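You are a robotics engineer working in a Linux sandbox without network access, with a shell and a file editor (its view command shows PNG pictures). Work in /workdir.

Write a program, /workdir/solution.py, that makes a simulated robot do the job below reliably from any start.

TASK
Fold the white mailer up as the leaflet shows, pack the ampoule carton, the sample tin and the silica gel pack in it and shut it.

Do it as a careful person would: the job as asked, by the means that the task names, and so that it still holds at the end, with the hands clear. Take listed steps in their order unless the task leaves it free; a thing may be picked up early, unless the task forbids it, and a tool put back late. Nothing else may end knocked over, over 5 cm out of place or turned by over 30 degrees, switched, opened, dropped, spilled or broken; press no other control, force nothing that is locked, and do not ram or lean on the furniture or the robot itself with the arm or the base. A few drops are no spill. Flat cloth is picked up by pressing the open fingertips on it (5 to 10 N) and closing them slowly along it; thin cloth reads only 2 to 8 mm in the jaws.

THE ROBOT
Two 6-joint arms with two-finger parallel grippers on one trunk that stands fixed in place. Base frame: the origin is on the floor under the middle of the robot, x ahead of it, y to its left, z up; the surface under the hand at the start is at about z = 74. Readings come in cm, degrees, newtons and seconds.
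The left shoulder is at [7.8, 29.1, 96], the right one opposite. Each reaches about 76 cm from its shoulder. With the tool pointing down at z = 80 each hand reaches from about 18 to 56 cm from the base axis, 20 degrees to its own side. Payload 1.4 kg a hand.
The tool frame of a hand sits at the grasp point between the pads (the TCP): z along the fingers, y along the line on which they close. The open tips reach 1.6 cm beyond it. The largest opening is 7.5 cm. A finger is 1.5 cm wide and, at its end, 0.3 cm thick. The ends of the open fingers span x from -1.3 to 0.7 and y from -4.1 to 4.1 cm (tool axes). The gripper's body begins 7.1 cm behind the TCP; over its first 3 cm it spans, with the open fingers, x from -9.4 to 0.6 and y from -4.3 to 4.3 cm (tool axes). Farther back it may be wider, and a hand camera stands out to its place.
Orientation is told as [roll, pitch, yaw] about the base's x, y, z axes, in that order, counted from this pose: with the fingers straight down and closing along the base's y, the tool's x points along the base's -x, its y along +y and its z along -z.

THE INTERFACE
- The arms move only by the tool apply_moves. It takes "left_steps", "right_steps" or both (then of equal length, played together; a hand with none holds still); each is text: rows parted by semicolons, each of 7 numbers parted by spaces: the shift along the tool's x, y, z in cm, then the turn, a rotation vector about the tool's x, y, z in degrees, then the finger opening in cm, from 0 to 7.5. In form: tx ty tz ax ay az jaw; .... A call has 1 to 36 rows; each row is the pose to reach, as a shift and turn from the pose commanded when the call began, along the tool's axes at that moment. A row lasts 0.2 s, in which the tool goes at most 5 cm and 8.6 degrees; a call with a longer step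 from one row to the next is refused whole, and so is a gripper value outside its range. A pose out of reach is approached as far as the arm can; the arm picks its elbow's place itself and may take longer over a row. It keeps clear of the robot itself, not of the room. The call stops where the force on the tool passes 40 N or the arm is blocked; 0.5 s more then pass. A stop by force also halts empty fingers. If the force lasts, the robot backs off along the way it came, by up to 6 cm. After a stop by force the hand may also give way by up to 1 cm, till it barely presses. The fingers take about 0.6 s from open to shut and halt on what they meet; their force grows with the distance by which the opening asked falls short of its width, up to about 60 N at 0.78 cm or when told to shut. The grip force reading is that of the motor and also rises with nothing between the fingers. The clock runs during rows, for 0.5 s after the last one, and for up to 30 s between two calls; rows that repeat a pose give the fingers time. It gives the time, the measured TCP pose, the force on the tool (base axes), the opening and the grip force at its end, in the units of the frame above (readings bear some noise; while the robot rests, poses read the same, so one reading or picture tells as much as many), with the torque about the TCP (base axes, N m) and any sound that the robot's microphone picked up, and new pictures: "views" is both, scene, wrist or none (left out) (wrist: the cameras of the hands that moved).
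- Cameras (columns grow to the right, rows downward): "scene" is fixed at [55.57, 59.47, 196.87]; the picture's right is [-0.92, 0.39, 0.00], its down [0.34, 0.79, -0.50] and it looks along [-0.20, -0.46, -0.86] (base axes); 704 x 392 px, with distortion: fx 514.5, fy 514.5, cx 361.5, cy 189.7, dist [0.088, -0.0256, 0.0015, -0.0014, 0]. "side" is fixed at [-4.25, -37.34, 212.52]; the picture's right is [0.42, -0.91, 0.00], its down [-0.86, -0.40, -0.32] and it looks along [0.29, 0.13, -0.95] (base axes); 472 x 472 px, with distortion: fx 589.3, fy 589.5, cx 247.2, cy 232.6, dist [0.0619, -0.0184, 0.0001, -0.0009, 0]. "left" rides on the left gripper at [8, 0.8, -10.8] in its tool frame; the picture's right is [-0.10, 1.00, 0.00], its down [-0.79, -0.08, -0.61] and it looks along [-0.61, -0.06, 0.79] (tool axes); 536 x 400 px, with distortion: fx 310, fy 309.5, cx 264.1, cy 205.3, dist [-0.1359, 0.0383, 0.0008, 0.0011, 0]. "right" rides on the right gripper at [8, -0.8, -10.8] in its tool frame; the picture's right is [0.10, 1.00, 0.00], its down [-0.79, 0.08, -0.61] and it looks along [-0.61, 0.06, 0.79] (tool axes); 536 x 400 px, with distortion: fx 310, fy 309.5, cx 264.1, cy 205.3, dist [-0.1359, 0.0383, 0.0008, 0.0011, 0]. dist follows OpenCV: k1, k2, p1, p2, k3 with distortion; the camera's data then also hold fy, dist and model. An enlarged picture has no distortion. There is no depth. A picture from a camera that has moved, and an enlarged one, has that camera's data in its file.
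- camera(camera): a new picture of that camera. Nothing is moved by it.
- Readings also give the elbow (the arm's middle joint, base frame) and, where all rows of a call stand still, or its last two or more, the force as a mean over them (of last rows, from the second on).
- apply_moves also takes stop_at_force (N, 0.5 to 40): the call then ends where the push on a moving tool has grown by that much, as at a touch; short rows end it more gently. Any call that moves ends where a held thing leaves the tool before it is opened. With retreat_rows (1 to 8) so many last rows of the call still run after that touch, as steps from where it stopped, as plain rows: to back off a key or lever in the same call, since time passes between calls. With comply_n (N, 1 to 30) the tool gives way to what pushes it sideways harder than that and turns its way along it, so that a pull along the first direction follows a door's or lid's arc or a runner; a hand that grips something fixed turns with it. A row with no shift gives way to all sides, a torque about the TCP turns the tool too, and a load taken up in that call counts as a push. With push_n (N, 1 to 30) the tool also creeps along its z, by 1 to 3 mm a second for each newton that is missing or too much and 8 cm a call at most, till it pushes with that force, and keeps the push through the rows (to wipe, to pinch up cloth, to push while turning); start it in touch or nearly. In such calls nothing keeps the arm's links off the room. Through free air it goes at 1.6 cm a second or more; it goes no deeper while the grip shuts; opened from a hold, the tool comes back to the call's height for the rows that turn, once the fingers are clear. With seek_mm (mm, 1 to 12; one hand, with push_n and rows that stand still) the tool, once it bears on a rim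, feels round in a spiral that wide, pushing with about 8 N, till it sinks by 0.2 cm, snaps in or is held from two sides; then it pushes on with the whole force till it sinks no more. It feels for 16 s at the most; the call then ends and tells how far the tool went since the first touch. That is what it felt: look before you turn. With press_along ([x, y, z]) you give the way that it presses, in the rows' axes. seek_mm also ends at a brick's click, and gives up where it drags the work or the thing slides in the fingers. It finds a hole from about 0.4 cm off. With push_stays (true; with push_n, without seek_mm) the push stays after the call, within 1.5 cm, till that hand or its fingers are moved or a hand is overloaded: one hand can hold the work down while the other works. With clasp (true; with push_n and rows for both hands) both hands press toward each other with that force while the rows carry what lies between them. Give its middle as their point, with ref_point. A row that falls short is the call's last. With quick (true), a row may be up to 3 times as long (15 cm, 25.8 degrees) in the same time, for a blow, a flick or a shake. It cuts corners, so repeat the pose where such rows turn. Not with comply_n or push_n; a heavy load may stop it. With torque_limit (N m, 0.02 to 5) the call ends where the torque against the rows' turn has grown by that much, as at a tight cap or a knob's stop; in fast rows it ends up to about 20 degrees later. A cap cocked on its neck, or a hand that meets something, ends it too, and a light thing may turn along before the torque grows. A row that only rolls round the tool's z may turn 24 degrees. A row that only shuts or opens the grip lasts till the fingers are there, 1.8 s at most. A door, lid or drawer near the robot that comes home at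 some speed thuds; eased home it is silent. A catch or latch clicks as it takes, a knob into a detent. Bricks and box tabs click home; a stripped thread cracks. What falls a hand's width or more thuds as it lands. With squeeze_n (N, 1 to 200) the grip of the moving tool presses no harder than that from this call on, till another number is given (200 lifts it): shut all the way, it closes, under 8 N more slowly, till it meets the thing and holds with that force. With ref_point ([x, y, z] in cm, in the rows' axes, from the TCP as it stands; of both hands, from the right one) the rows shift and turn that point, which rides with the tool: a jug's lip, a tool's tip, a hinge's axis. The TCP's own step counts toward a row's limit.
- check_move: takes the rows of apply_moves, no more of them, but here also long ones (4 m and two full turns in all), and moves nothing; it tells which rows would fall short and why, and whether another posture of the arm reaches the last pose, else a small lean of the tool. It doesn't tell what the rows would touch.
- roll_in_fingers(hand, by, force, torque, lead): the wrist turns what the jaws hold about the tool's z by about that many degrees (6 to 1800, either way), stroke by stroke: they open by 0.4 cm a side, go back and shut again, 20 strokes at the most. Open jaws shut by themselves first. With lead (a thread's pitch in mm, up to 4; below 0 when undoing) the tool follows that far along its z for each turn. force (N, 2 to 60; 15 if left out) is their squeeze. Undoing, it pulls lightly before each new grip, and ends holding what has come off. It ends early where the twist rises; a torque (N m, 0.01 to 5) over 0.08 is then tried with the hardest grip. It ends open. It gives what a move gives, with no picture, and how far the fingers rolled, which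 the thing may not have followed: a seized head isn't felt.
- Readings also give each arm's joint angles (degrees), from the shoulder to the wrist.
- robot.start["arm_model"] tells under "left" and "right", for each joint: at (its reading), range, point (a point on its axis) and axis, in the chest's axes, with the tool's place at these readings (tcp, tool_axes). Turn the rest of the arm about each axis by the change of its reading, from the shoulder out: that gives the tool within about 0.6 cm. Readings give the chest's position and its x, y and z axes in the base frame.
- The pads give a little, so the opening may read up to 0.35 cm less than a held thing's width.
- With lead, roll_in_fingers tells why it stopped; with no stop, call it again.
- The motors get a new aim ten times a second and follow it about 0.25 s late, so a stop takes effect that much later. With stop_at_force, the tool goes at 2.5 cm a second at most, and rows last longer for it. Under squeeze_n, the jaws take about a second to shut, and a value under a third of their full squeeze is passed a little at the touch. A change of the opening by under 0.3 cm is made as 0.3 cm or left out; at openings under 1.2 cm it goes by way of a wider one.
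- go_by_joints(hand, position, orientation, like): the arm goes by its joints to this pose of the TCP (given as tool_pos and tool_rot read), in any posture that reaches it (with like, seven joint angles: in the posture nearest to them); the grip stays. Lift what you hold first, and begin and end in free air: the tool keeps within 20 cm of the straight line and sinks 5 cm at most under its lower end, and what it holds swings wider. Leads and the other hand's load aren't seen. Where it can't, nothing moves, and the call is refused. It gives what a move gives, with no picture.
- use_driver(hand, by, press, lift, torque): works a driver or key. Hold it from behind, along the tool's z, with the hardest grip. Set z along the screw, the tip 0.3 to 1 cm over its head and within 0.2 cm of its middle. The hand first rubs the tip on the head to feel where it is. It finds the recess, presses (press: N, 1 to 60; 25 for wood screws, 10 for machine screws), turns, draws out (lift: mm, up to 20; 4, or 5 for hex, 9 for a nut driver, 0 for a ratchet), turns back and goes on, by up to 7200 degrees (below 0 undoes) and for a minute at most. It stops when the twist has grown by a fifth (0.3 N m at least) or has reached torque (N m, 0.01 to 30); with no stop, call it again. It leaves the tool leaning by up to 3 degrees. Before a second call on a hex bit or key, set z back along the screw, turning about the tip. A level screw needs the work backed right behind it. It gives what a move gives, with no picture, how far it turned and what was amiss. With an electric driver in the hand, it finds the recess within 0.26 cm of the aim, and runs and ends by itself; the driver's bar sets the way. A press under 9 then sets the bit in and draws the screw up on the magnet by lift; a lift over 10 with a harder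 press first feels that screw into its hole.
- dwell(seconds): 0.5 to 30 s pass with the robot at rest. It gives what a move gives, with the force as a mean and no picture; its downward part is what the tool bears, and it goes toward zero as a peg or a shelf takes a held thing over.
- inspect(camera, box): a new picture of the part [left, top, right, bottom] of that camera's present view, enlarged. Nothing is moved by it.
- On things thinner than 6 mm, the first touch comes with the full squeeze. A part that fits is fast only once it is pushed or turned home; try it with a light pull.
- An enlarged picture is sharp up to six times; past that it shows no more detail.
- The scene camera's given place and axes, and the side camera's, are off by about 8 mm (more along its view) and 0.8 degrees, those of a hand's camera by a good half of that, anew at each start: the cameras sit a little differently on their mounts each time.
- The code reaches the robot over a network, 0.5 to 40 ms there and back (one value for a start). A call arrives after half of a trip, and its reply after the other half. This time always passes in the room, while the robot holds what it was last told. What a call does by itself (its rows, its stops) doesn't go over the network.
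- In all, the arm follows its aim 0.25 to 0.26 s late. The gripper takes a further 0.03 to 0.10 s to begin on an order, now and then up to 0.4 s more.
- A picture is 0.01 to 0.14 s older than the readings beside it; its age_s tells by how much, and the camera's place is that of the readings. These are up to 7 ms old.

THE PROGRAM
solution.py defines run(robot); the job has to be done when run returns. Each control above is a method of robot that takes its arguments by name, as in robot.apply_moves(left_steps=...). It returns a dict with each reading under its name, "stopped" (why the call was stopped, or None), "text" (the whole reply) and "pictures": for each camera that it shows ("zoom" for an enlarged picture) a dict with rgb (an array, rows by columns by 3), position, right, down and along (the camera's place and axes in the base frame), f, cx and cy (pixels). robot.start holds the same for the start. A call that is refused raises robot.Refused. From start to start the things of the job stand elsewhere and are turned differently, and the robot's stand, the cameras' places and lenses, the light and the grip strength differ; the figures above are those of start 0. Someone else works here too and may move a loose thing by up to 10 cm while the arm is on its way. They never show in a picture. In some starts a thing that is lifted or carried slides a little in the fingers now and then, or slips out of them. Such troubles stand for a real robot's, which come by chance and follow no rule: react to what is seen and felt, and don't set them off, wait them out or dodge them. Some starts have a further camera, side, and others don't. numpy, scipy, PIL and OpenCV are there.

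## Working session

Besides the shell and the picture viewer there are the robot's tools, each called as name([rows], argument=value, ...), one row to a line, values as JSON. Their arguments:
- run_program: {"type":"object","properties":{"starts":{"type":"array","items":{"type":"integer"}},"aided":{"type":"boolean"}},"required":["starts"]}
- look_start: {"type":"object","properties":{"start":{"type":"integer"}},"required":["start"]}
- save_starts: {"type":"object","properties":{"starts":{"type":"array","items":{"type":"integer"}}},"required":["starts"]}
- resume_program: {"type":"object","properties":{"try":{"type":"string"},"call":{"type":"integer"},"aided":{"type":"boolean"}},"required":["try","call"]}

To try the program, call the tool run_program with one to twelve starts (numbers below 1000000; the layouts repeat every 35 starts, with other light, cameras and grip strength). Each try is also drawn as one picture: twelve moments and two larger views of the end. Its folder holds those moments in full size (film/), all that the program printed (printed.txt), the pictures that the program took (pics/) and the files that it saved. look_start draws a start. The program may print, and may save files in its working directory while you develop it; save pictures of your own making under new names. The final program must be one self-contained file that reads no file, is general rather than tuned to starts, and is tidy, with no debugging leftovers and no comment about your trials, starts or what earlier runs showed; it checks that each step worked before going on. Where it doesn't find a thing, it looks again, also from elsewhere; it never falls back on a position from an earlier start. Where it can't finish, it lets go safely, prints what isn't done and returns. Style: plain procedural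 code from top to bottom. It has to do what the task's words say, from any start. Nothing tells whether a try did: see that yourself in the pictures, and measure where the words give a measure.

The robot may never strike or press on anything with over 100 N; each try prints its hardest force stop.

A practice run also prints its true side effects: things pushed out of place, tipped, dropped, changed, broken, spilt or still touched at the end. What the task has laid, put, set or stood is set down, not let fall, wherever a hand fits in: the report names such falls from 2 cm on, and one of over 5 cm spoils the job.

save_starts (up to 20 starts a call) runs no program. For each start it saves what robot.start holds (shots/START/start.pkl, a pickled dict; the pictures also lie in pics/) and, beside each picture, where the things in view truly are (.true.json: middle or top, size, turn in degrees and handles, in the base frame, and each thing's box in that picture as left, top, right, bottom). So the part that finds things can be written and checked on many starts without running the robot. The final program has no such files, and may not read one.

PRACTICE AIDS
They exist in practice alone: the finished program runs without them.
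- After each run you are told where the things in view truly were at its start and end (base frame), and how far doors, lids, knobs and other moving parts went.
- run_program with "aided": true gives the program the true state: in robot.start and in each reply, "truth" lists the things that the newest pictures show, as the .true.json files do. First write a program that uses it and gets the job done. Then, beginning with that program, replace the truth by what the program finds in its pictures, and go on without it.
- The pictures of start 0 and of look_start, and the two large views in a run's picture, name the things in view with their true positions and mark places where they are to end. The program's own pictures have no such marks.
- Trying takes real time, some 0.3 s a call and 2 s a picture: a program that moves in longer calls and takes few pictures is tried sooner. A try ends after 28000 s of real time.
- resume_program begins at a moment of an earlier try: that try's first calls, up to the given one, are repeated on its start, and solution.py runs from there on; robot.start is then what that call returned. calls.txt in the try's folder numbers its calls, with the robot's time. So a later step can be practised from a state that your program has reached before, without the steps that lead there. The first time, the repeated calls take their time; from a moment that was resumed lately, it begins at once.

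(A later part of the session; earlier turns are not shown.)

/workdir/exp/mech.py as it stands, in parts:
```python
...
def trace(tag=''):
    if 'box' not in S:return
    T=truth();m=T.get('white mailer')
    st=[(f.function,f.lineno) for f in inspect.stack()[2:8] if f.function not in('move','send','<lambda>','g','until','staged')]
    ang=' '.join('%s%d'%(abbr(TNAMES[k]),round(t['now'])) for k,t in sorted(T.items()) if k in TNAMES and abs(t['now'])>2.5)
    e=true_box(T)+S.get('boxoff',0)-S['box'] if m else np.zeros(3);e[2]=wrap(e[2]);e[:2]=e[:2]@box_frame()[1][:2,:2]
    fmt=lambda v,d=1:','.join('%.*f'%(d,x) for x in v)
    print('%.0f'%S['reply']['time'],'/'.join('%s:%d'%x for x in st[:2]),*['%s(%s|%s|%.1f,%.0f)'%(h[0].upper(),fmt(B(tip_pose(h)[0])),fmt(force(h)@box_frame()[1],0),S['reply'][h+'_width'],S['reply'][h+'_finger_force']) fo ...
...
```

run_program(starts=[105,106,107,113,115,131], aided=true)

```text
start 105: the program ran to its end; ended at 840 s after 539 calls; force stops 0; side effects: none; picture: runs/108_start105/film.png
truly, at the start (base frame, cm): white mailer middle [37.6, 0.4, 74.1], turned -152.0 degrees; ampoule carton middle [34.7, 27.9, 74.8], turned -133.0 degrees; white mailer inside top [37.8, 0.0, 74.3], turned -152.0 degrees; sample tin middle [55.9, 26.4, 74.8], turned 60.0 degrees; silica gel pack middle [29.2, -33.9, 74.8], turned 155.0 degrees; white mailer right back ear middle [31.5, -13.0, 74.1], turned to 0.0 degrees (shut 90.0, open 0.0); white mailer right outer wall middle [26.5, -5.5, 74.1], turned to -0.0 degrees (shut 90.0, open 0.0); white mailer back wall middle [41.9, -7.7, 74.1], turned to -0.0 degrees (shut 90.0, open 0.0); white mailer right wall top middle [23.3, -7.1, 74.1], turned to -0.0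 degrees (shut 90.0, open 0.0); white mailer right lid wing middle [36.7, -20.7, 74.1], turned to 0.0 degrees (shut 90.0, open 0.0); white mailer right inner wall middle [20.2, -8.8, 74.1], turned to -0.0 degrees (shut 90.0, open 0.0); white mailer lid middle [46.1, -15.7, 74.1], turned to -0.0 degrees (shut 90.0, open 0.0); white mailer right front ear middle [23.2, 3.0, 74.1], turned to -0.0 degrees (shut 90.0, open 0.0); white mailer front wall middle [33.4, 8.5, 74.1], turned to 0.0 degrees (shut 90.0, open 0.0); white mailer left front ear middle [43.7, 13.8, 74.1], turned to -0.0 degrees (shut 90.0, open 0.0); white mailer left back ear middle [52.1, -2.2, 74.1], turned to 0.0 degrees (shut 90.0, open 0.0)
truly, at the end (base frame, cm): white mailer middle [35.4, 1.3, 74.1], turned -87.0 degrees; ampoule carton middle [35.5, 0.3, 75.1], turned -176.0 degrees; white mailer inside top [35.8, 1.3, 74.3], turned -87.0 degrees; silica gel pack middle [35.7, -3.7, 75.1], turned -178.0 degrees; white mailer left wall top middle [35.0, 10.3, 80.7], turned to 83.3 degrees (shut 90.0, open 0.0); white mailer right wall top middle [35.9, -7.8, 80.7], turned to 82.0 degrees (shut 90.0, open 0.0); white mailer left outer wall middle [34.9, 10.6, 77.4], turned to 89.6 degrees (shut 90.0, open 0.0); white mailer right front ear middle [32.6, -7.9, 77.3], turned to 89.5 degrees (shut 90.0, open 0.0); white mailer left front ear middle [31.7, 10.1, 77.3], turned to 89.5 degrees (shut 90.0, open 0.0); white mailer left inner wall middle [35.0, 9.9, 77.5], turned to 96.1 degrees (shut 90.0, open 0.0); white mailer right outer wall middle [35.9, -8.1, 77.4], turned to 89.6 degrees (shut 90.0, open 0.0); white mailer left lid wing middle [35.1, 8.9, 78.1], turned to 103.2 degrees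 (shut 90.0, open 0.0); white mailer right lid wing middle [35.9, -6.9, 78.0], turned to 91.2 degrees (shut 90.0, open 0.0); white mailer right inner wall middle [35.8, -7.4, 77.5], turned to 97.3 degrees (shut 90.0, open 0.0); white mailer left back ear middle [38.2, 10.4, 77.2], turned to 89.5 degrees (shut 90.0, open 0.0); white mailer right back ear middle [39.1, -7.6, 77.2], turned to 89.5 degrees (shut 90.0, open 0.0)
truly, parts that move: white mailer right back ear turns from 90 (shut) to 0 (open) degrees: 0 at the start, -78.8 to 150.2 on the way, 89.5 at the end; white mailer right outer wall turns from 90 (shut) to 0 (open) degrees: -0 at the start, -0 to 91.4 on the way, 89.6 at the end; white mailer back wall turns from 90 (shut) to 0 (open) degrees: -0 at the start, -0.4 to 161.6 on the way, 91.2 at the end; white mailer right wall top turns from 90 (shut) to 0 (open) degrees: -0 at the start, -0 to 98.2 on the way, 82 at the end; white mailer right lid wing turns from 90 (shut) to 0 (open) degrees: 0 at the start, 0 to 172 on the way, 91.2 at the end; white mailer right inner wall turns from 90 (shut) to 0 (open) degrees: -0 at the start, -0 to 107.6 on the way, 97.3 at the end; white mailer lid turns from 90 (shut) to 0 (open) degrees: -0 at the start, -71.6 to 91.1 on the way, 91.1 at the end; white mailer right front ear turns from 90 (shut) to 0 (open) degrees: -0 at the start, -75.2 to 156.6 on the way, 89.5 at the end
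41 pack t685 [ 38.2   1.4 -95.3] 428/622  ERR [-0.   0.3 -0.6] 
DONE locked 10 t 840.3

start 106: the program ran to its end; ended at 717 s after 453 calls; force stops 0; side effects: none; picture: runs/108_start106/film.png
truly, at the start (base frame, cm): white mailer middle [36.1, -10.2, 74.1], turned -78.0 degrees; ampoule carton middle [46.9, 23.2, 74.8], turned -1.0 degrees; white mailer inside top [36.5, -10.1, 74.3], turned -78.0 degrees; sample tin middle [59.8, 26.1, 74.8], turned -101.0 degrees; silica gel pack middle [54.1, -26.4, 74.8], turned -64.0 degrees; white mailer front wall middle [27.1, -12.1, 74.1], turned to 0.0 degrees (shut 90.0, open 0.0); white mailer right front ear middle [29.7, -23.5, 74.1], turned to -0.0 degrees (shut 90.0, open 0.0); white mailer right outer wall middle [38.7, -22.5, 74.1], turned to -0.0 degrees (shut 90.0, open 0.0); white mailer right wall top middle [39.5, -26.0, 74.1], turned to 0.0 degrees (shut 90.0, open 0.0); white mailer left front ear middle [24.8, -0.7, 74.1], turned to -0.0 degrees (shut 90.0, open 0.0); white mailer right inner wall middle [40.2, -29.5, 74.1], turned to 0.0 degrees (shut 90.0, open 0.0); white mailer back wall middle [45.0, -8.2, 74.1], turned to -0.0 degrees (shut 90.0, open 0.0); white mailer right back ear middle [47.3, -19.6, 74.1], turned to 0.0 degrees (shut 90.0, open 0.0); white mailer left outer wall middle [33.4, 2.1, 74.1], turned to -0.0 degrees (shut 90.0, open 0.0); white mailer left wall top middle [32.6, 5.6, 74.1], turned to 0.0 degrees (shut 90.0, open 0.0); white mailer left back ear middle [42.4, 3.1, 74.1], turned to 0.0 degrees (shut 90.0, open 0.0)
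truly, at the end (base frame, cm): white mailer middle [28.0, 21.5, 74.1], turned -126.0 degrees; ampoule carton middle [28.1, 19.9, 75.1], turned -35.0 degrees; white mailer inside top [28.3, 21.3, 74.3], turned -126.0 degrees; sample tin middle [33.0, 22.5, 75.1], turned 140.0 degrees; silica gel pack middle [40.2, -5.0, 74.8], turned -2.0 degrees; white mailer lid middle [35.6, 16.0, 85.2], turned to -38.3 degrees (shut 90.0, open 0.0); white mailer tuck flap middle [39.8, 12.9, 92.0], turned to 0.7 degrees (shut 90.0, open 0.0); white mailer left lid wing middle [41.0, 24.8, 85.9], turned to 25.7 degrees (shut 90.0, open 0.0); white mailer back wall middle [32.7, 18.0, 77.4], turned to 90.5 degrees (shut 90.0, open 0.0); white mailer left wall top middle [33.3, 28.8, 80.7], turned to 80.9 degrees (shut 90.0, open 0.0); white mailer right lid wing middle [29.4, 7.4, 85.2], turned to -1.4 degrees (shut 90.0, open 0.0); white mailer left back ear middle [35.9, 26.9, 77.2], turned to 89.5 degrees (shut 90.0, open 0.0); white mailer left inner wall middle [33.1, 28.5, 77.6], turned to 98.4 degrees (shut 90.0, open 0.0); white mailer left outer wall middle [33.5, 29.1, 77.4], turned to 89.6 degrees (shut 90.0, open 0.0); white mailer right wall top middle [22.7, 14.2, 80.7], turned to 80.5 degrees (shut 90.0, open 0.0); white mailer right back ear middle [25.3, 12.3, 77.2], turned to 89.5 degrees (shut 90.0, open 0.0)
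truly, parts that move: white mailer front wall turns from 90 (shut) to 0 (open) degrees: 0 at the start, 0 to 160.5 on the way, 89.4 at the end; white mailer right front ear turns from 90 (shut) to 0 (open) degrees: -0 at the start, -75.4 to 156 on the way, 89.5 at the end; white mailer right outer wall turns from 90 (shut) to 0 (open) degrees: -0 at the start, -0 to 90.8 on the way, 89.6 at the end; white mailer right wall top turns from 90 (shut) to 0 (open) degrees: 0 at the start, 0 to 98.2 on the way, 80.5 at the end; white mailer left front ear turns from 90 (shut) to 0 (open) degrees: -0 at the start, -75.4 to 153 on the way, 89.5 at the end; white mailer right inner wall turns from 90 (shut) to 0 (open) degrees: 0 at the start, 0 to 109.5 on the way, 98.8 at the end; white mailer back wall turns from 90 (shut) to 0 (open) degrees: -0 at the start, -0.5 to 161.7 on the way, 90.5 at the end; white mailer right back ear turns from 90 (shut) to 0 (open) degrees: 0 at the start, -78.8 to 150.5 on the way, 89.5 at the end
40 pack t716 [ 38.9  -0.1 -91.8] 384/565  ERR [ 11.8 -21.4  35.2] FAILED
[('pack', 1832), ('take_stock', 691), ('survey', 2103), ('survey', 983)] the mailer is not where it was and cannot be made out

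start 107: the program ran to its end; ended at 949 s after 612 calls; force stops 0; side effects: none; picture: runs/108_start107/film.png
truly, at the start (base frame, cm): white mailer middle [41.6, -16.5, 74.1], turned -97.0 degrees; ampoule carton middle [41.0, 29.3, 74.8], turned 174.0 degrees; white mailer inside top [42.0, -16.5, 74.3], turned -97.0 degrees; sample tin middle [33.6, 12.2, 74.8], turned 120.0 degrees; silica gel pack middle [49.9, -41.7, 74.8], turned 112.0 degrees; white mailer left front ear middle [34.1, -3.8, 74.1], turned to -0.0 degrees (shut 90.0, open 0.0); white mailer front wall middle [32.5, -15.3, 74.1], turned to 0.0 degrees (shut 90.0, open 0.0); white mailer right front ear middle [31.2, -26.9, 74.1], turned to -0.0 degrees (shut 90.0, open 0.0); white mailer left inner wall middle [44.0, 3.1, 74.1], turned to 0.0 degrees (shut 90.0, open 0.0); white mailer left wall top middle [43.6, -0.4, 74.1], turned to 0.0 degrees (shut 90.0, open 0.0); white mailer right outer wall middle [40.0, -29.0, 74.1], turned to -0.0 degrees (shut 90.0, open 0.0); white mailer left outer wall middle [43.1, -3.9, 74.1], turned to -0.0 degrees (shut 90.0, open 0.0); white mailer right wall top middle [39.6, -32.5, 74.1], turned to 0.0 degrees (shut 90.0, open 0.0); white mailer right inner wall middle [39.2, -36.0, 74.1], turned to 0.0 degrees (shut 90.0, open 0.0); white mailer back wall middle [50.7, -17.6, 74.1], turned to -0.0 degrees (shut 90.0, open 0.0); white mailer right back ear middle [49.1, -29.1, 74.1], turned to 0.0 degrees (shut 90.0, open 0.0)
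truly, at the end (base frame, cm): white mailer middle [35.4, -0.8, 74.1], turned -86.0 degrees; ampoule carton middle [35.8, -1.7, 75.1], turned -175.0 degrees; sample tin middle [35.7, 3.2, 75.1], turned 54.0 degrees; silica gel pack middle [36.2, -6.1, 75.1], turned -176.0 degrees; white mailer left wall top middle [34.8, 8.2, 80.7], turned to 81.2 degrees (shut 90.0, open 0.0); white mailer right wall top middle [36.0, -9.8, 80.7], turned to 80.4 degrees (shut 90.0, open 0.0); white mailer left outer wall middle [34.8, 8.6, 77.4], turned to 89.6 degrees (shut 90.0, open 0.0); white mailer right front ear middle [32.7, -10.0, 77.3], turned to 89.5 degrees (shut 90.0, open 0.0); white mailer left front ear middle [31.5, 8.0, 77.3], turned to 89.5 degrees (shut 90.0, open 0.0); white mailer left inner wall middle [34.8, 7.8, 77.6], turned to 98.1 degrees (shut 90.0, open 0.0); white mailer right outer wall middle [36.0, -10.1, 77.4], turned to 89.7 degrees (shut 90.0, open 0.0); white mailer left lid wing middle [34.9, 6.9, 78.1], turned to 103.2 degrees (shut 90.0, open 0.0); white mailer right lid wing middle [36.0, -8.9, 78.0], turned to 90.4 degrees (shut 90.0, open 0.0); white mailer right inner wall middle [36.0, -9.4, 77.6], turned to 98.9 degrees (shut 90.0, open 0.0); white mailer left back ear middle [38.0, 8.4, 77.2], turned to 89.5 degrees (shut 90.0, open 0.0); white mailer lid middle [35.4, -0.8, 80.4], turned to 91.1 degrees (shut 90.0, open 0.0)
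truly, parts that move: white mailer left front ear turns from 90 (shut) to 0 (open) degrees: -0 at the start, -76.9 to 149.9 on the way, 89.5 at the end; white mailer front wall turns from 90 (shut) to 0 (open) degrees: 0 at the start, 0 to 161 on the way, 89.2 at the end; white mailer right front ear turns from 90 (shut) to 0 (open) degrees: -0 at the start, -76.9 to 156 on the way, 89.5 at the end; white mailer left inner wall turns from 90 (shut) to 0 (open) degrees: 0 at the start, 0 to 105.5 on the way, 98.1 at the end; white mailer left wall top turns from 90 (shut) to 0 (open) degrees: 0 at the start, -0.1 to 99.3 on the way, 81.2 at the end; white mailer right outer wall turns from 90 (shut) to 0 (open) degrees: -0 at the start, -0.1 to 90.7 on the way, 89.7 at the end; white mailer left outer wall turns from 90 (shut) to 0 (open) degrees: -0 at the start, -0.2 to 90.3 on the way, 89.6 at the end; white mailer right wall top turns from 90 (shut) to 0 (open) degrees: 0 at the start, 0 to 98 on the way, 80.4 at the end
packing the tin: stopped in row 15 (left hand): the held thing left the tool; the commanded pose is now the measured one
46 pack t749 [ 39.9  -2.1 -91.3] 403/604  ERR [0.4 0.2 0.2] 
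48 pack t824 [ 39.9  -2.1 -91.3] 423/629  ERR [0.3 0.2 0.1] 
DONE locked 10 t 949.2

start 113: the program ran to its end; ended at 752 s after 495 calls; force stops 0; side effects: none; picture: runs/108_start113/film.png
truly, at the start (base frame, cm): white mailer middle [42.6, -8.8, 74.1], turned -71.0 degrees; ampoule carton middle [59.3, 24.4, 74.8], turned 74.0 degrees; white mailer inside top [43.0, -8.7, 74.3], turned -71.0 degrees; sample tin middle [45.1, 20.1, 74.8], turned -27.0 degrees; silica gel pack middle [44.2, -42.7, 74.8], turned 162.0 degrees; white mailer front wall middle [34.0, -11.7, 74.1], turned to 0.0 degrees (shut 90.0, open 0.0); white mailer right front ear middle [37.8, -22.7, 74.1], turned to -0.0 degrees (shut 90.0, open 0.0); white mailer left front ear middle [30.3, -0.7, 74.1], turned to -0.0 degrees (shut 90.0, open 0.0); white mailer right outer wall middle [46.7, -20.7, 74.1], turned to -0.0 degrees (shut 90.0, open 0.0); white mailer left outer wall middle [38.5, 3.1, 74.1], turned to -0.0 degrees (shut 90.0, open 0.0); white mailer right wall top middle [47.8, -24.1, 74.1], turned to 0.0 degrees (shut 90.0, open 0.0); white mailer left wall top middle [37.4, 6.5, 74.1], turned to 0.0 degrees (shut 90.0, open 0.0); white mailer right inner wall middle [49.0, -27.4, 74.1], turned to 0.0 degrees (shut 90.0, open 0.0); white mailer back wall middle [51.3, -5.8, 74.1], turned to -0.0 degrees (shut 90.0, open 0.0); white mailer right back ear middle [54.9, -16.9, 74.1], turned to 0.0 degrees (shut 90.0, open 0.0); white mailer left inner wall middle [36.2, 9.9, 74.1], turned to 0.0 degrees (shut 90.0, open 0.0)
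truly, at the end (base frame, cm): white mailer middle [36.7, -1.0, 74.1], turned -91.0 degrees; ampoule carton middle [36.9, 35.5, 74.8], turned 1.0 degrees; white mailer inside top [37.1, -1.0, 74.3], turned -91.0 degrees; sample tin middle [45.9, 35.3, 74.8], turned -8.0 degrees; silica gel pack middle [44.2, -42.7, 74.8], turned 162.0 degrees; white mailer left inner wall middle [37.0, 14.9, 82.2], turned to 1.4 degrees (shut 90.0, open 0.0); white mailer left wall top middle [36.9, 12.8, 79.3], turned to 5.0 degrees (shut 90.0, open 0.0); white mailer right wall top middle [36.4, -14.5, 79.5], turned to 42.4 degrees (shut 90.0, open 0.0); white mailer right inner wall middle [36.5, -11.5, 81.0], turned to 65.7 degrees (shut 90.0, open 0.0); white mailer right front ear middle [32.1, -10.3, 77.9], turned to 81.8 degrees (shut 90.0, open 0.0); white mailer left front ear middle [32.5, 8.6, 77.9], turned to 78.5 degrees (shut 90.0, open 0.0); white mailer left outer wall middle [36.9, 10.5, 76.6], turned to 48.3 degrees (shut 90.0, open 0.0); white mailer right outer wall middle [36.4, -12.5, 76.7], turned to 50.2 degrees (shut 90.0, open 0.0); white mailer left back ear middle [41.1, 8.4, 77.8], turned to 77.3 degrees (shut 90.0, open 0.0); white mailer left lid wing middle [48.2, 9.1, 85.0], turned to 24.6 degrees (shut 90.0, open 0.0); white mailer right back ear middle [40.7, -10.7, 77.8], turned to 76.8 degrees (shut 90.0, open 0.0)
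truly, parts that move: white mailer front wall turns from 90 (shut) to 0 (open) degrees: 0 at the start, 0 to 148.5 on the way, 72.2 at the end; white mailer right front ear turns from 90 (shut) to 0 (open) degrees: -0 at the start, -31.8 to 155.2 on the way, 81.8 at the end; white mailer left front ear turns from 90 (shut) to 0 (open) degrees: -0 at the start, -31.8 to 150.8 on the way, 78.5 at the end; white mailer right outer wall turns from 90 (shut) to 0 (open) degrees: -0 at the start, -0 to 90.5 on the way, 50.2 at the end; white mailer left outer wall turns from 90 (shut) to 0 (open) degrees: -0 at the start, -0.2 to 91.4 on the way, 48.3 at the end; white mailer right wall top turns from 90 (shut) to 0 (open) degrees: 0 at the start, 0 to 81.4 on the way, 42.4 at the end; white mailer left wall top turns from 90 (shut) to 0 (open) degrees: 0 at the start, -0.4 to 14.4 on the way, 5 at the end; white mailer right inner wall turns from 90 (shut) to 0 (open) degrees: 0 at the start, 0 to 114.1 on the way, 65.7 at the end
 t616 [ 34.9  -0.6 -90.4] 398/634  feR90(true 82) IR97(true 66) TR79(true 43) OR89(true 51) beR89(true 79) 
36 bring/raise_side t628 [ 38.4  -0.1 -90.3] 509/836  TR77(true 43) IR97(true 66) feR89(true 82) OR90(true 51) beR87(true 78) 
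37 pinch/raise_side t630 [ 38.4  -0.  -90.4] 463/645  feR88(true 82) IR96(true 66) TR75(true 43) OR90(true 51) beR87(true 78) 
38 raise_side/fold_side t634 [ 38.3   0.  -90.4] 374/555  feR88(true 82) IR96(true 66) OR90(true 51) TR74(true 43) beR87(true 78) 
39 raise_side/fold_side t645 [ 38.2  -0.4 -91.1] 360/491 OL8 feR88(true 82) IR96(true 66) OR90(true 51) TR73(true 43) beR86(true 77) 
40 raise_side/fold_side t654 [ 38.2  -0.5 -91.2] 278/435 OL69 feR87(true 82) OL69(true 90) IR96(true 66) OR89(true 51) TR73(true 43) beR86(true 77) 
folding the left side: the side wall did not come up
41 fold_sides t668 [ 38.   -0.6 -91.7] 432/767 OL44 IL0 TR72(true 43) IR96(true 66) feR87(true 82) OR89(true 51) beL89(true 77) beR86(true 77) 
42 pinch/raise_side t672 [ 37.9  -0.5 -91.8] 415/562  ERR [-0.1  0.3 -0.6] IR96(true 66) TR71(true 43) OR88(true 51) beR85(true 77) 
43 raise_side/fold_side t676 [ 38.   -0.6 -91.8] 331/488  IR96(true 66) OR89(true 51) TR70(true 43) beR85(true 77) 
44 raise_side/fold_side t688 [ 37.7  -0.8 -92.1] 259/423 OL18 IR96(true 66) OR89(true 51) TR69(true 43) OL18(true 44) beR85(true 77) 
45 raise_side/fold_side t696 [ 37.8  -0.7 -92.2] 290/437 OL69 ERR [ 0.1  0.3 -0.3] OL69(true 91) IR95(true 66) OR89(true 51) TR67(true 43) beR85(true 77) 
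folding the left side: the side wall did not come up
46 fold_sides t710 [ 37.4  -1.  -91.8] 472/830 OL47 IL0 TR65(true 42) IR95(true 66) OR89(true 50) beR85(true 77) beL89(true 77) 
47 pinch/raise_side t714 [ 37.3  -1.  -92.1] 417/643  IR95(true 66) TR65(true 42) OR89(true 50) beR84(true 77) beL87(true 77) 
48 raise_side/fold_side t718 [ 37.4  -0.9 -92.1] 362/578  ERR [-0.   0.3 -0.6] IR95(true 66) OR88(true 50) TR64(true 42) beR84(true 77) 
49 raise_side/fold_side t729 [ 37.2  -1.1 -92.1] 252/401 OL16 IR95(true 66) OR89(true 50) OL16(true 47) TR64(true 42) beR84(true 77) 
50 raise_side/fold_side t737 [ 37.2  -1.2 -92.2] 269/406 OL68 OL68(true 91) IR95(true 66) OR89(true 50) TR64(true 42) beR84(true 77) 
folding the left side: the side wall did not come up
51 fold_sides t752 [ 36.6  -1.5 -91.5] 452/818 OL46 IL3 TR64(true 42) IR95(true 66) feL84(true 78) OR88(true 50) beL89(true 77) beR83(true 77) 
[('fold_sides', 2035), ('until', 2009)] folding the left side did not succeed

start 115: the program ran to its end; ended at 1066 s after 679 calls; force stops 0; side effects: none; picture: runs/108_start115/film.png
truly, at the start (base frame, cm): white mailer middle [46.7, -12.4, 74.1], turned 138.0 degrees; ampoule carton middle [44.2, 25.3, 74.8], turned -15.0 degrees; white mailer inside top [46.5, -12.7, 74.3], turned 138.0 degrees; sample tin middle [53.2, 15.8, 74.8], turned -66.0 degrees; silica gel pack middle [50.9, -43.1, 74.8], turned 45.0 degrees; white mailer back wall middle [40.6, -19.2, 74.1], turned to -0.0 degrees (shut 90.0, open 0.0); white mailer right back ear middle [32.1, -11.3, 74.1], turned to 0.0 degrees (shut 90.0, open 0.0); white mailer right lid wing middle [26.7, -18.8, 74.1], turned to 0.0 degrees (shut 90.0, open 0.0); white mailer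 lid middle [34.6, -25.9, 74.1], turned to -0.0 degrees (shut 90.0, open 0.0); white mailer right outer wall middle [37.4, -4.0, 74.1], turned to -0.0 degrees (shut 90.0, open 0.0); white mailer right inner wall middle [32.1, 0.8, 74.1], turned to 0.0 degrees (shut 90.0, open 0.0); white mailer right wall top middle [34.7, -1.6, 74.1], turned to -0.0 degrees (shut 90.0, open 0.0); white mailer tuck flap middle [28.9, -32.3, 74.1], turned to -0.0 degrees (shut 90.0, open 0.0); white mailer left back ear middle [49.4, -26.9, 74.1], turned to 0.0 degrees (shut 90.0, open 0.0); white mailer left lid wing middle [42.5, -33.0, 74.1], turned to 0.0 degrees (shut 90.0, open 0.0); white mailer right front ear middle [44.1, 2.1, 74.1], turned to -0.0 degrees (shut 90.0, open 0.0)
truly, at the end (base frame, cm): white mailer middle [37.5, 1.0, 74.1], turned -88.0 degrees; white mailer inside top [37.9, 1.0, 74.3], turned -88.0 degrees; sample tin middle [37.4, 4.7, 75.1], turned -135.0 degrees; silica gel pack middle [37.7, -4.3, 75.1], turned -178.0 degrees; white mailer left wall top middle [37.2, 10.0, 80.7], turned to 82.6 degrees (shut 90.0, open 0.0); white mailer right wall top middle [37.7, -8.0, 80.7], turned to 81.1 degrees (shut 90.0, open 0.0); white mailer left outer wall middle [37.2, 10.4, 77.4], turned to 89.6 degrees (shut 90.0, open 0.0); white mailer right front ear middle [34.4, -8.1, 77.3], turned to 89.5 degrees (shut 90.0, open 0.0); white mailer left front ear middle [33.9, 9.9, 77.3], turned to 89.5 degrees (shut 90.0, open 0.0); white mailer left inner wall middle [37.2, 9.6, 77.5], turned to 96.7 degrees (shut 90.0, open 0.0); white mailer left lid wing middle [37.3, 8.7, 78.1], turned to 103.2 degrees (shut 90.0, open 0.0); white mailer right outer wall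 middle [37.8, -8.3, 77.4], turned to 89.6 degrees (shut 90.0, open 0.0); white mailer right lid wing middle [37.8, -7.1, 78.0], turned to 92.7 degrees (shut 90.0, open 0.0); white mailer right inner wall middle [37.7, -7.6, 77.6], turned to 98.2 degrees (shut 90.0, open 0.0); white mailer left back ear middle [40.4, 10.1, 77.2], turned to 89.5 degrees (shut 90.0, open 0.0); white mailer right back ear middle [40.9, -7.9, 77.2], turned to 89.5 degrees (shut 90.0, open 0.0)
truly, parts that move: white mailer back wall turns from 90 (shut) to 0 (open) degrees: -0 at the start, -0.6 to 161.7 on the way, 91.2 at the end; white mailer right back ear turns from 90 (shut) to 0 (open) degrees: 0 at the start, -78.9 to 151.9 on the way, 89.5 at the end; white mailer right lid wing turns from 90 (shut) to 0 (open) degrees: 0 at the start, 0 to 172 on the way, 92.7 at the end; white mailer lid turns from 90 (shut) to 0 (open) degrees: -0 at the start, -71.8 to 91.2 on the way, 91.1 at the end; white mailer right outer wall turns from 90 (shut) to 0 (open) degrees: -0 at the start, -0 to 91.2 on the way, 89.6 at the end; white mailer right inner wall turns from 90 (shut) to 0 (open) degrees: 0 at the start, 0 to 107.7 on the way, 98.2 at the end; white mailer right wall top turns from 90 (shut) to 0 (open) degrees: -0 at the start, -0 to 98.1 on the way, 81.1 at the end; white mailer tuck flap turns from 90 (shut) to 0 (open) degrees: -0 at the start, -0.3 to 124.6 on the way, 88.5 at the end
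29 fold_walls t481 [  43.4   -0.4 -114.4] 715/850 F56 feL0 feR-20 feR-20(true 0) 
30 make_room/bring t503 [ 38.    1.5 -87.2] 496/696  feR-18(true 0) beR-41(true -36) 
31 make_room/bring t515 [ 38.9   0.2 -91.3] 470/555  feR-18(true 0) 
DONE locked 10 t 1065.7

start 131: the program ran to its end; ended at 956 s after 604 calls; force stops 0; side effects: none; picture: runs/108_start131/film.png
truly, at the start (base frame, cm): white mailer middle [46.9, 3.5, 74.1], turned 129.0 degrees; ampoule carton middle [41.1, 31.4, 74.8], turned 99.0 degrees; white mailer inside top [46.6, 3.3, 74.3], turned 129.0 degrees; sample tin middle [26.4, 19.1, 74.8], turned -116.0 degrees; silica gel pack middle [36.6, -42.9, 74.8], turned 26.0 degrees; white mailer left lid wing middle [39.4, -16.2, 74.1], turned to 0.0 degrees (shut 90.0, open 0.0); white mailer right back ear middle [32.6, 6.9, 74.1], turned to 0.0 degrees (shut 90.0, open 0.0); white mailer right wall top middle [36.7, 16.1, 74.1], turned to 0.0 degrees (shut 90.0, open 0.0); white mailer right inner wall middle [34.5, 18.9, 74.1], turned to 0.0 degrees (shut 90.0, open 0.0); white mailer right outer wall middle [39.0, 13.3, 74.1], turned to -0.0 degrees (shut 90.0, open 0.0); white mailer lid middle [32.8, -7.9, 74.1], turned to -0.0 degrees (shut 90.0, open 0.0); white mailer tuck flap middle [26.0, -13.3, 74.1], turned to -0.0 degrees (shut 90.0, open 0.0); white mailer left back ear middle [47.2, -11.2, 74.1], turned to 0.0 degrees (shut 90.0, open 0.0); white mailer right lid wing middle [26.0, 0.3, 74.1], turned to 0.0 degrees (shut 90.0, open 0.0); white mailer back wall middle [39.7, -2.2, 74.1], turned to -0.0 degrees (shut 90.0, open 0.0); white mailer right front ear middle [46.6, 18.2, 74.1], turned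 to -0.0 degrees (shut 90.0, open 0.0)
truly, at the end (base frame, cm): white mailer middle [34.6, 0.0, 74.1], turned -88.0 degrees; ampoule carton middle [34.5, -1.1, 75.1], turned 179.0 degrees; white mailer inside top [35.0, 0.0, 74.3], turned -88.0 degrees; sample tin middle [34.5, 3.6, 75.1], turned -145.0 degrees; silica gel pack middle [34.8, -5.2, 75.1], turned -178.0 degrees; white mailer left wall top middle [34.2, 9.0, 80.7], turned to 82.5 degrees (shut 90.0, open 0.0); white mailer right wall top middle [34.9, -9.0, 80.7], turned to 81.8 degrees (shut 90.0, open 0.0); white mailer left outer wall middle [34.2, 9.4, 77.4], turned to 89.6 degrees (shut 90.0, open 0.0); white mailer left front ear middle [30.9, 8.9, 77.3], turned to 89.5 degrees (shut 90.0, open 0.0); white mailer right front ear middle [31.6, -9.1, 77.3], turned to 89.5 degrees (shut 90.0, open 0.0); white mailer left inner wall middle [34.2, 8.7, 77.5], turned to 96.9 degrees (shut 90.0, open 0.0); white mailer left lid wing middle [34.3, 7.7, 78.1], turned to 103.2 degrees (shut 90.0, open 0.0); white mailer right outer wall middle [34.9, -9.3, 77.4], turned to 89.6 degrees (shut 90.0, open 0.0); white mailer right lid wing middle [35.0, -8.1, 78.0], turned to 91.0 degrees (shut 90.0, open 0.0); white mailer right inner wall middle [34.9, -8.6, 77.5], turned to 97.5 degrees (shut 90.0, open 0.0); white mailer left back ear middle [37.4, 9.2, 77.2], turned to 89.5 degrees (shut 90.0, open 0.0)
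truly, parts that move: white mailer left lid wing turns from 90 (shut) to 0 (open) degrees: 0 at the start, 0 to 172 on the way, 103.2 at the end; white mailer right back ear turns from 90 (shut) to 0 (open) degrees: 0 at the start, -78.9 to 148.3 on the way, 89.5 at the end; white mailer right wall top turns from 90 (shut) to 0 (open) degrees: 0 at the start, 0 to 98.1 on the way, 81.8 at the end; white mailer right inner wall turns from 90 (shut) to 0 (open) degrees: 0 at the start, 0 to 109.4 on the way, 97.5 at the end; white mailer right outer wall turns from 90 (shut) to 0 (open) degrees: -0 at the start, -0 to 90.6 on the way, 89.6 at the end; white mailer lid turns from 90 (shut) to 0 (open) degrees: -0 at the start, -72 to 91.2 on the way, 91.1 at the end; white mailer tuck flap turns from 90 (shut) to 0 (open) degrees: -0 at the start, -0.6 to 125.3 on the way, 88.5 at the end; white mailer left back ear turns from 90 (shut) to 0 (open) degrees: 0 at the start, -76.9 to 151.1 on the way, 89.5 at the end
DONE locked 10 t 955.8
```

```bash
cd /workdir && cat > tools/tr.sh <<'E'
#!/bin/bash
# tr.sh RUN t0 t1 [regex of angle names to drop]
awk -v a=$2 -v b=$3 '$1>=a && $1<=b' /workdir/runs/$1/trace.txt | sed -E "s/ (${4:-zz})[LR]?-?[0-9]+//g; s/:[0-9]+\/[a-z_]+:[0-9]+ / /; s/-0,/0,/g"
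E
tools/tr.sh 108_start106 672 717 'be|fe|O|T|I|B|F|W'; tail -12 runs/108_start106/detail.txt | cut -c1-200
```

```text
672 carry L(-4.9,0.3,1.8|-1,0,1|4.5,22) R(28.3,-11.1,25.9|0,-1,-1|7.5,0) d 0.1,-0.3,-0.0  l-36 
674 carry L(-3.5,0.2,0.7|-1,-2,2|4.5,22) R(28.3,-11.1,25.9|0,0,-0|7.5,0) d 0.1,-0.3,-0.1  l-36 
675 let_go L(-3.5,0.2,0.7|-2,-2,0|5.4,0) R(28.3,-11.1,25.9|1,0,1|7.5,0) d 0.1,-0.3,-0.1  l-36 
677 shift L(-5.6,0.3,8.2|1,0,-2|5.4,0) R(28.3,-11.1,25.9|0,0,-0|7.5,0) d 0.1,-0.3,-0.0  l-36 
679 swing L(-18.0,-3.8,16.0|0,2,1|7.5,0) R(28.3,-11.1,25.9|0,-1,0|7.5,0) d 0.1,-0.3,-0.0  l-36 
682 swing L(-18.0,-3.8,16.0|0,1,1|7.5,0) R(18.2,-4.0,15.9|0,1,1|7.5,0) d 0.1,-0.3,-0.1  
686 swing L(-27.8,-12.7,25.9|1,-1,-1|7.5,0) R(18.2,-3.9,15.9|0,1,1|7.5,0) d 0.0,-0.1,-0.1  l-36 
688 swing L(-27.8,-12.7,25.9|0,-1,-0|7.5,0) R(27.6,12.0,6.6|0,-1,-1|7.5,0) d 0.0,-0.1,-0.1  l-36 
690 swing L(-27.8,-12.6,25.9|0,0,-0|7.5,0) R(22.8,12.8,6.1|1,2,-1|7.5,0) d 0.0,-0.1,-0.1  l-36 
692 swing L(-27.8,-12.6,25.9|0,-1,-1|7.5,0) R(20.1,14.5,6.8|0,-3,0|7.5,0) d 0.0,-0.1,-0.1  l-36 
694 pick_up L(-27.8,-12.6,25.9|0,0,0|7.5,0) R(19.8,16.3,3.0|0,-2,1|7.5,0) d 0.0,-0.1,-0.1  l-36 
696 pick_up L(-27.8,-12.6,25.9|0,0,-2|7.5,0) R(19.5,17.6,0.7|0,-3,-0|7.5,0) d 0.0,-0.1,-0.1  l-36 
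698 pick_up L(-27.8,-12.6,25.9|0,-1,0|7.5,0) R(19.4,17.7,0.7|0,0,0|5.0,23) d 0.0,-0.1,-0.1  l-36 
704 carry L(-27.8,-12.6,25.9|0,-1,-0|7.5,0) R(5.8,0.5,4.2|1,0,3|5.0,23) d -16.9,-9.8,-32.1 tilt2 l-52 
706 carry L(-27.8,-12.6,25.9|-1,0,-1|7.5,0) R(5.8,0.5,2.2|1,0,2|5.0,23) d -18.5,-10.8,-33.9 tilt8 l-55 
708 carry L(-27.8,-12.6,25.9|0,0,1|7.5,0) R(4.9,0.4,1.1|2,-1,2|5.0,23) d -20.5,-12.0,-34.3 tilt21 l-48 
709 let_go L(-27.8,-12.6,25.9|0,-1,-0|7.5,0) R(4.9,0.4,1.0|0,1,2|5.8,0) d -20.7,-12.1,-34.9 tilt21 l-47 
711 shift L(-27.8,-12.6,25.9|0,-1,-0|7.5,0) R(7.0,0.3,8.4|0,0,-1|5.8,0) d -21.0,-12.5,-35.2  l-38 
713 swing L(-27.8,-12.6,25.9|0,0,-1|7.5,0) R(18.4,-4.0,15.9|0,2,-0|7.5,0) d -21.0,-12.5,-35.2  l-38 
716 swing L(-18.1,-4.3,16.1|0,1,1|7.5,0) R(18.4,-4.0,15.9|0,1,1|7.5,0) d -21.0,-12.5,-35.2  l-38 
   set_down t645 ('carton', array([39.32, -1.06, 74.73]))
38 pack t651 [ 39.1  -0.1 -91.9] 338/526   [0.11 0.06 0.23] {'TR': 80, 'TL': 80, 'WL': 26, 'feL': 90, 'feR': 90, 'OR': 90, 'OL': 90, 'IR': 99, 'IL': 99, 'beR': 90} 0
   find_thing t658 tin True [59.1 25.9  0. ] err [0.2 0.1 0. ] tilt 0
   pick_up t663 ('tin', (0, 15, 0), 4.49, 74.61, array([-2.7,  0. , -0.7]))
   set_down t677 ('tin', array([39.55,  3.44, 74.73]))
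39 pack t682 [ 38.9  -0.1 -91.8] 384/565   [0.1  0.06 0.22] {'TR': 80, 'TL': 80, 'WL': 26, 'feR': 90, 'feL': 90, 'OR': 90, 'OL': 90, 'IR': 99, 'IL': 99, 'beR': 90} 0
   find_thing t688 gel pack True [ 54.7 -22.3 105. ] err [-0.9 -1.6  2.8] tilt 0
   find_thing t690 gel pack True [ 55.8 -20.   99. ] err [-0.3 -0.4 -0.2] tilt 0
   find_thing t692 gel pack True [ 55.7 -20.1 100.5] err [-0.4 -0.5  1.3] tilt 0
   pick_up t698 ('gel pack', (270, 30, 0), 4.95, 74.71, array([-0.2,  0.1,  0.1]))
   set_down t711 ('gel pack', array([39.1 , -4.87, 75.03]))
40 pack t716 [ 38.9  -0.1 -91.8] 384/565  ERR [ 11.8 -21.4  35.2] FAILED [0.1  0.06 0.22] {'l': -38, 'WL': 26, 'B': 90, 'TL': 81, 'beL': 90, 'IL': 98, 'OL': 90, 'TR': 80, 'beR': 90} 0
```

View /workdir/runs/108_start106/film.png

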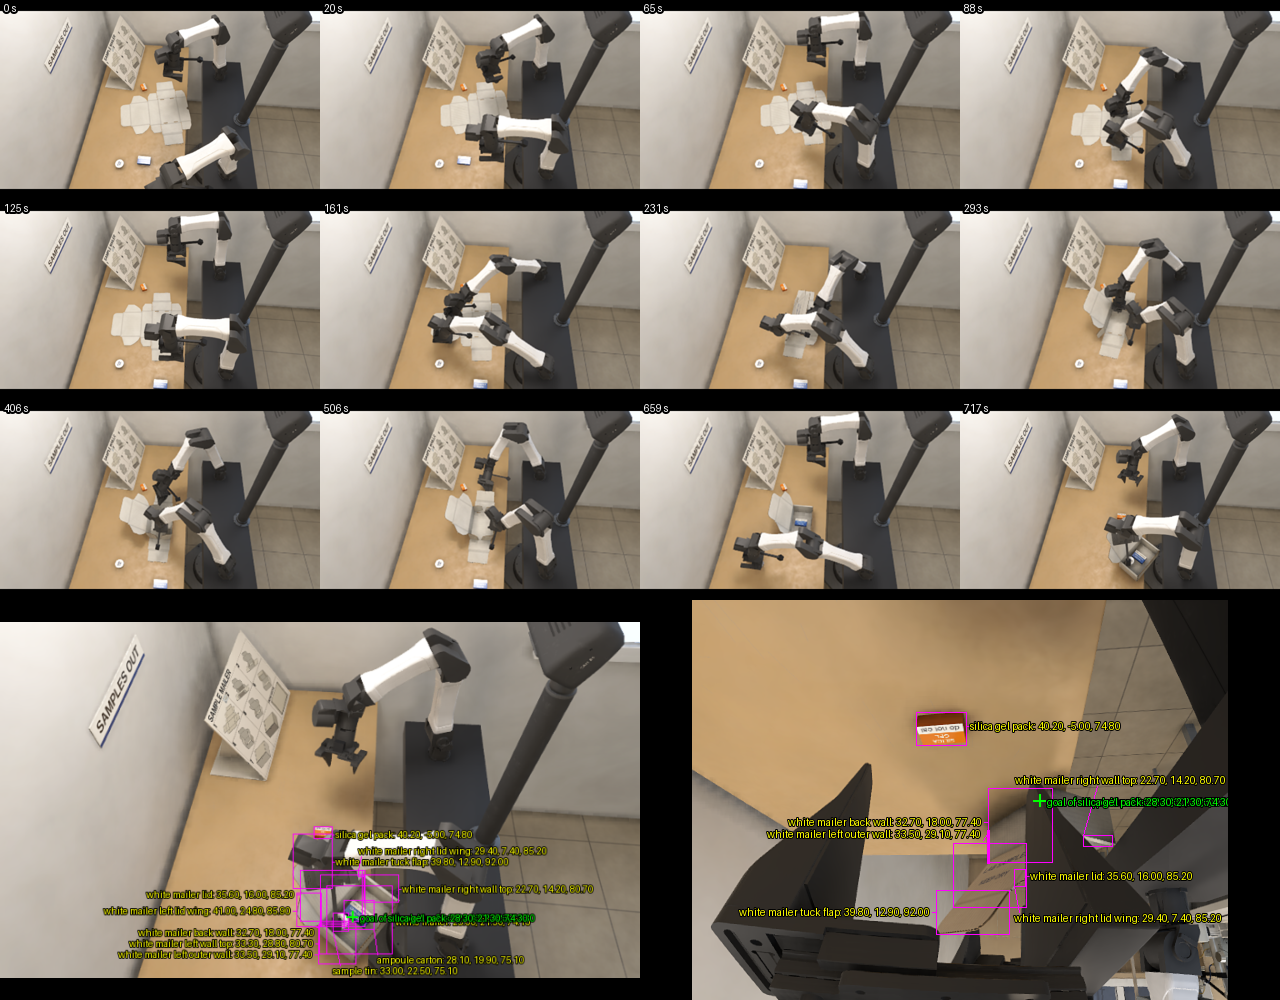

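```bash
cd /workdir && grep -v "find_thing\|^   " runs/108_start113/detail.txt | sed -n '12,34p' | cut -c1-150; grep -n fold_front runs/108_start113/trace.txt | sed -E 's/ (be|W|l|t)[LR]?-?[0-9]+//g; s/-0,/0,/g' | cut -c1-190
```

```text
9 fold_walls t229 [ 41.2  -1.6 -90. ] 790/949 F17  [0.05 0.07 0.08] {'F': 17} 0
10 make_room/bring t246 [ 38.2   0.4 -89.3] 636/765   [0.05 0.07 0.1 ] {'F': 17} 0
11 bring/fold_back t253 [ 38.2   0.4 -89.4] 792/946   [0.05 0.07 0.08] {'F': 17} 0
12 hold/fold_back t256 [ 38.2   0.5 -89.4] 710/876   [0.05 0.07 0.09] {'F': 17} 0
13 hold/fold_back t262 [ 38.2   0.5 -89.4] 643/791   [0.05 0.08 0.09] {'F': 17} 0
14 fold_walls t302 [ 38.6  -0.1 -93.6] 647/823 B84 l-32 beL-29 beR-40  [0.06 0.07 0.1 ] {'WL': 29, 'beR': -39} 0
15 hold/fold_front t307 [ 38.6  -0.1 -93.7] 535/702   [0.06 0.08 0.11] {'l': -32, 'B': 85, 'beR': -39, 'F': 17, 'WL': 29} 0
16 hold/fold_front t312 [ 38.6  -0.1 -93.7] 431/583   [0.07 0.09 0.16] {'beR': -39, 'B': 85, 'F': 17, 'l': -32, 'WL': 29} 0
17 fold_front/fold_walls t323 [ 39.7   0.1 -99.4] 272/334 F57  [0.06 0.1  0.12] {'F': 56, 'beR': -39, 'B': 83, 'l': -32} 0
18 fold_walls t344 [  40.8    0.2 -105.3] 717/828 F81 feL-15 feR-15  [0.05 0.07 0.09] {'feL': -15, 'feR': -15, 'WL': 28, 'beR': -39} 0
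saved fold_walls 344.5
19 pinch/drag t349 [  40.8    0.2 -105.3] 612/683   [0.05 0.08 0.09] {'F': 81, 'feR': -15, 'feL': -15, 'B': 81, 'l': -32, 'WL': 28} 0
20 bring/pin_base t362 [ 38.5   0.  -90.3] 720/821   [0.06 0.07 0.1 ] {'feL': -15, 'feR': -15, 'WL': 28, 'beR': -32} 0
21 hold/pin_base t364 [ 38.5   0.  -90.4] 636/735   [0.06 0.08 0.1 ] {'l': -32, 'B': 81, 'beR': -32, 'F': 80, 'feR': -15, 'feL': -15, 'WL': 28} 0
22 hold/pin_base t369 [ 38.5   0.1 -90.4] 479/551   [0.07 0.09 0.16] {'beR': -32, 'B': 81, 'feR': -15, 'F': 80, 'l': -32, 'feL': -15, 'WL': 28} 0
23 fold_all_ears t418 [ 38.5   0.  -90.3] 627/825 F71 B80 feL77 beL77  [0.06 0.08 0.1 ] {'feL': 79, 'feR': -15, 'WL': 28, 'beL': 77} 0
24 hold/pin_base t424 [ 38.5   0.  -90.3] 535/743   [0.06 0.08 0.12] {'feL': 79, 'beL': 77, 'WL': 28, 'l': -32, 'F': 71, 'B': 80, 'feR': -15} 0
25 hold/pin_base t430 [ 38.5   0.1 -90.4] 424/560   [0.06 0.11 0.15] {'feL': 79, 'beL': 77, 'F': 71, 'B': 80, 'WL': 28, 'l': -32, 'feR': -15} 0
26 fold_all_ears t480 [ 38.6   0.1 -90.3] 584/810 F71 B71 feR81 beR75  [0.05 0.08 0.1 ] {'feR': 82, 'feL': 79, 'beR': 77, 'beL': 77, 'WL': 28} 0
27 hold/pin_base t487 [ 38.6   0.  -90.3] 502/715   [0.06 0.08 0.12] {'feL': 79, 'beL': 77, 'F': 70, 'WL': 28, 'B': 70, 'l': -32, 'feR': 82} 0
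28 hold/pin_base t492 [ 38.6   0.1 -90.3] 428/609   [0.06 0.1  0.12] {'feL': 79, 'beL': 77, 'F': 70, 'B': 70, 'feR': 82, 'beR': 77, 'WL': 28, 'l': -32
29 fold_all_ears t526 [ 38.1   0.  -92.5] 531/770 F82 B82  [0.06 0.09 0.11] {'feL': 79, 'feR': 82, 'WL': 28, 'beR': 77, 'beL': 77} 0
saved fold_all_ears 526.0
107:309 hold:660/fold_front:1564 L(-18.2,-5.6,16.2|-1,1,-1|7.5,0) R(5.6,1.8,1.6|0,0,2|0.0,40) d 0.1,0.0,0.1  B85 F17 
108:311 hold:661/fold_front:1564 L(-18.2,-5.6,16.2|0,0,-1|7.5,0) R(5.7,1.9,0.3|0,-1,6|0.0,40) d 0.1,0.0,0.1  B85 F17 
111:314 swing:346/fold_front:1572 L(-10.1,-11.9,11.0|1,1,1|0.0,38) R(5.7,1.8,0.2|0,-1,18|0.0,40) d 0.2,0.0,0.1  B85 F17 
112:316 fold_front:1573/fold_walls:2018 L(-4.5,-13.4,3.3|1,0,1|0.0,38) R(5.7,1.8,0.2|0,-1,18|0.0,40) d 0.2,0.0,0.1  B85 F17 
113:317 fold_front:1575/fold_walls:2018 L(-4.6,-13.2,0.6|-1,0,2|0.0,38) R(5.7,1.8,0.2|1,0,18|0.0,40) d 0.2,0.0,0.1  B85 F17 
114:321 fold_front:1576/fold_walls:2018 L(-5.2,-10.6,2.0|-1,-4,-1|0.0,38) R(5.7,2.0,0.2|1,0,18|0.0,40) d 0.0,0.6,-2.4  B83 F31 
115:323 fold_front:1578/fold_walls:2018 L(-5.5,-7.9,4.6|-1,-2,-2|0.0,38) R(5.5,2.1,0.2|0,0,14|0.0,40) d -0.1,1.1,-5.5  B83 F56 
116:327 fold_front:1580/fold_walls:2018 L(-4.8,-3.0,4.2|0,-6,2|0.0,38) R(5.6,1.9,0.2|0,1,14|0.0,40) d -0.1,1.0,-5.2  B81 F111 
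117:329 fold_front:1583/fold_walls:2018 L(-5.3,-2.5,2.9|0,-5,3|0.0,38) R(5.6,1.9,0.2|0,2,14|0.0,40) d -0.1,1.1,-5.2  B81 F126 
118:330 fold_front:1583/fold_walls:2018 L(-5.3,-2.2,2.5|-1,-5,12|0.0,38) R(5.6,1.9,0.2|0,1,13|0.0,40) d -0.1,1.1,-5.2  B81 F137 feL-5 feR-5 
119:331 fold_front:1583/fold_walls:2018 L(-5.4,-1.9,2.1|-1,-7,20|0.0,38) R(5.6,1.9,0.2|0,1,13|0.0,40) d -0.1,1.1,-5.2  B81 F143 feL-18 feR-18 
120:332 fold_front:1583/fold_walls:2018 L(-5.3,-1.8,1.9|-3,-9,27|0.0,38) R(5.6,1.9,0.2|0,0,13|0.0,40) d -0.1,1.1,-5.6  B81 F148 feL-32 feR-32 
121:337 fold_front:1584/fold_walls:2018 L(-4.6,-8.0,4.8|0,1,-1|0.0,39) R(5.6,1.9,0.2|0,1,15|0.0,40) d -0.1,1.1,-5.6  B81 F81 feL-15 feR-15 
122:338 shift:633/fold_front:1585 L(-7.7,-10.8,11.8|1,1,-2|0.0,38) R(5.6,1.9,0.2|1,1,14|0.0,40) d -0.1,1.1,-5.6  B81 F81 feL-15 feR-15 
```

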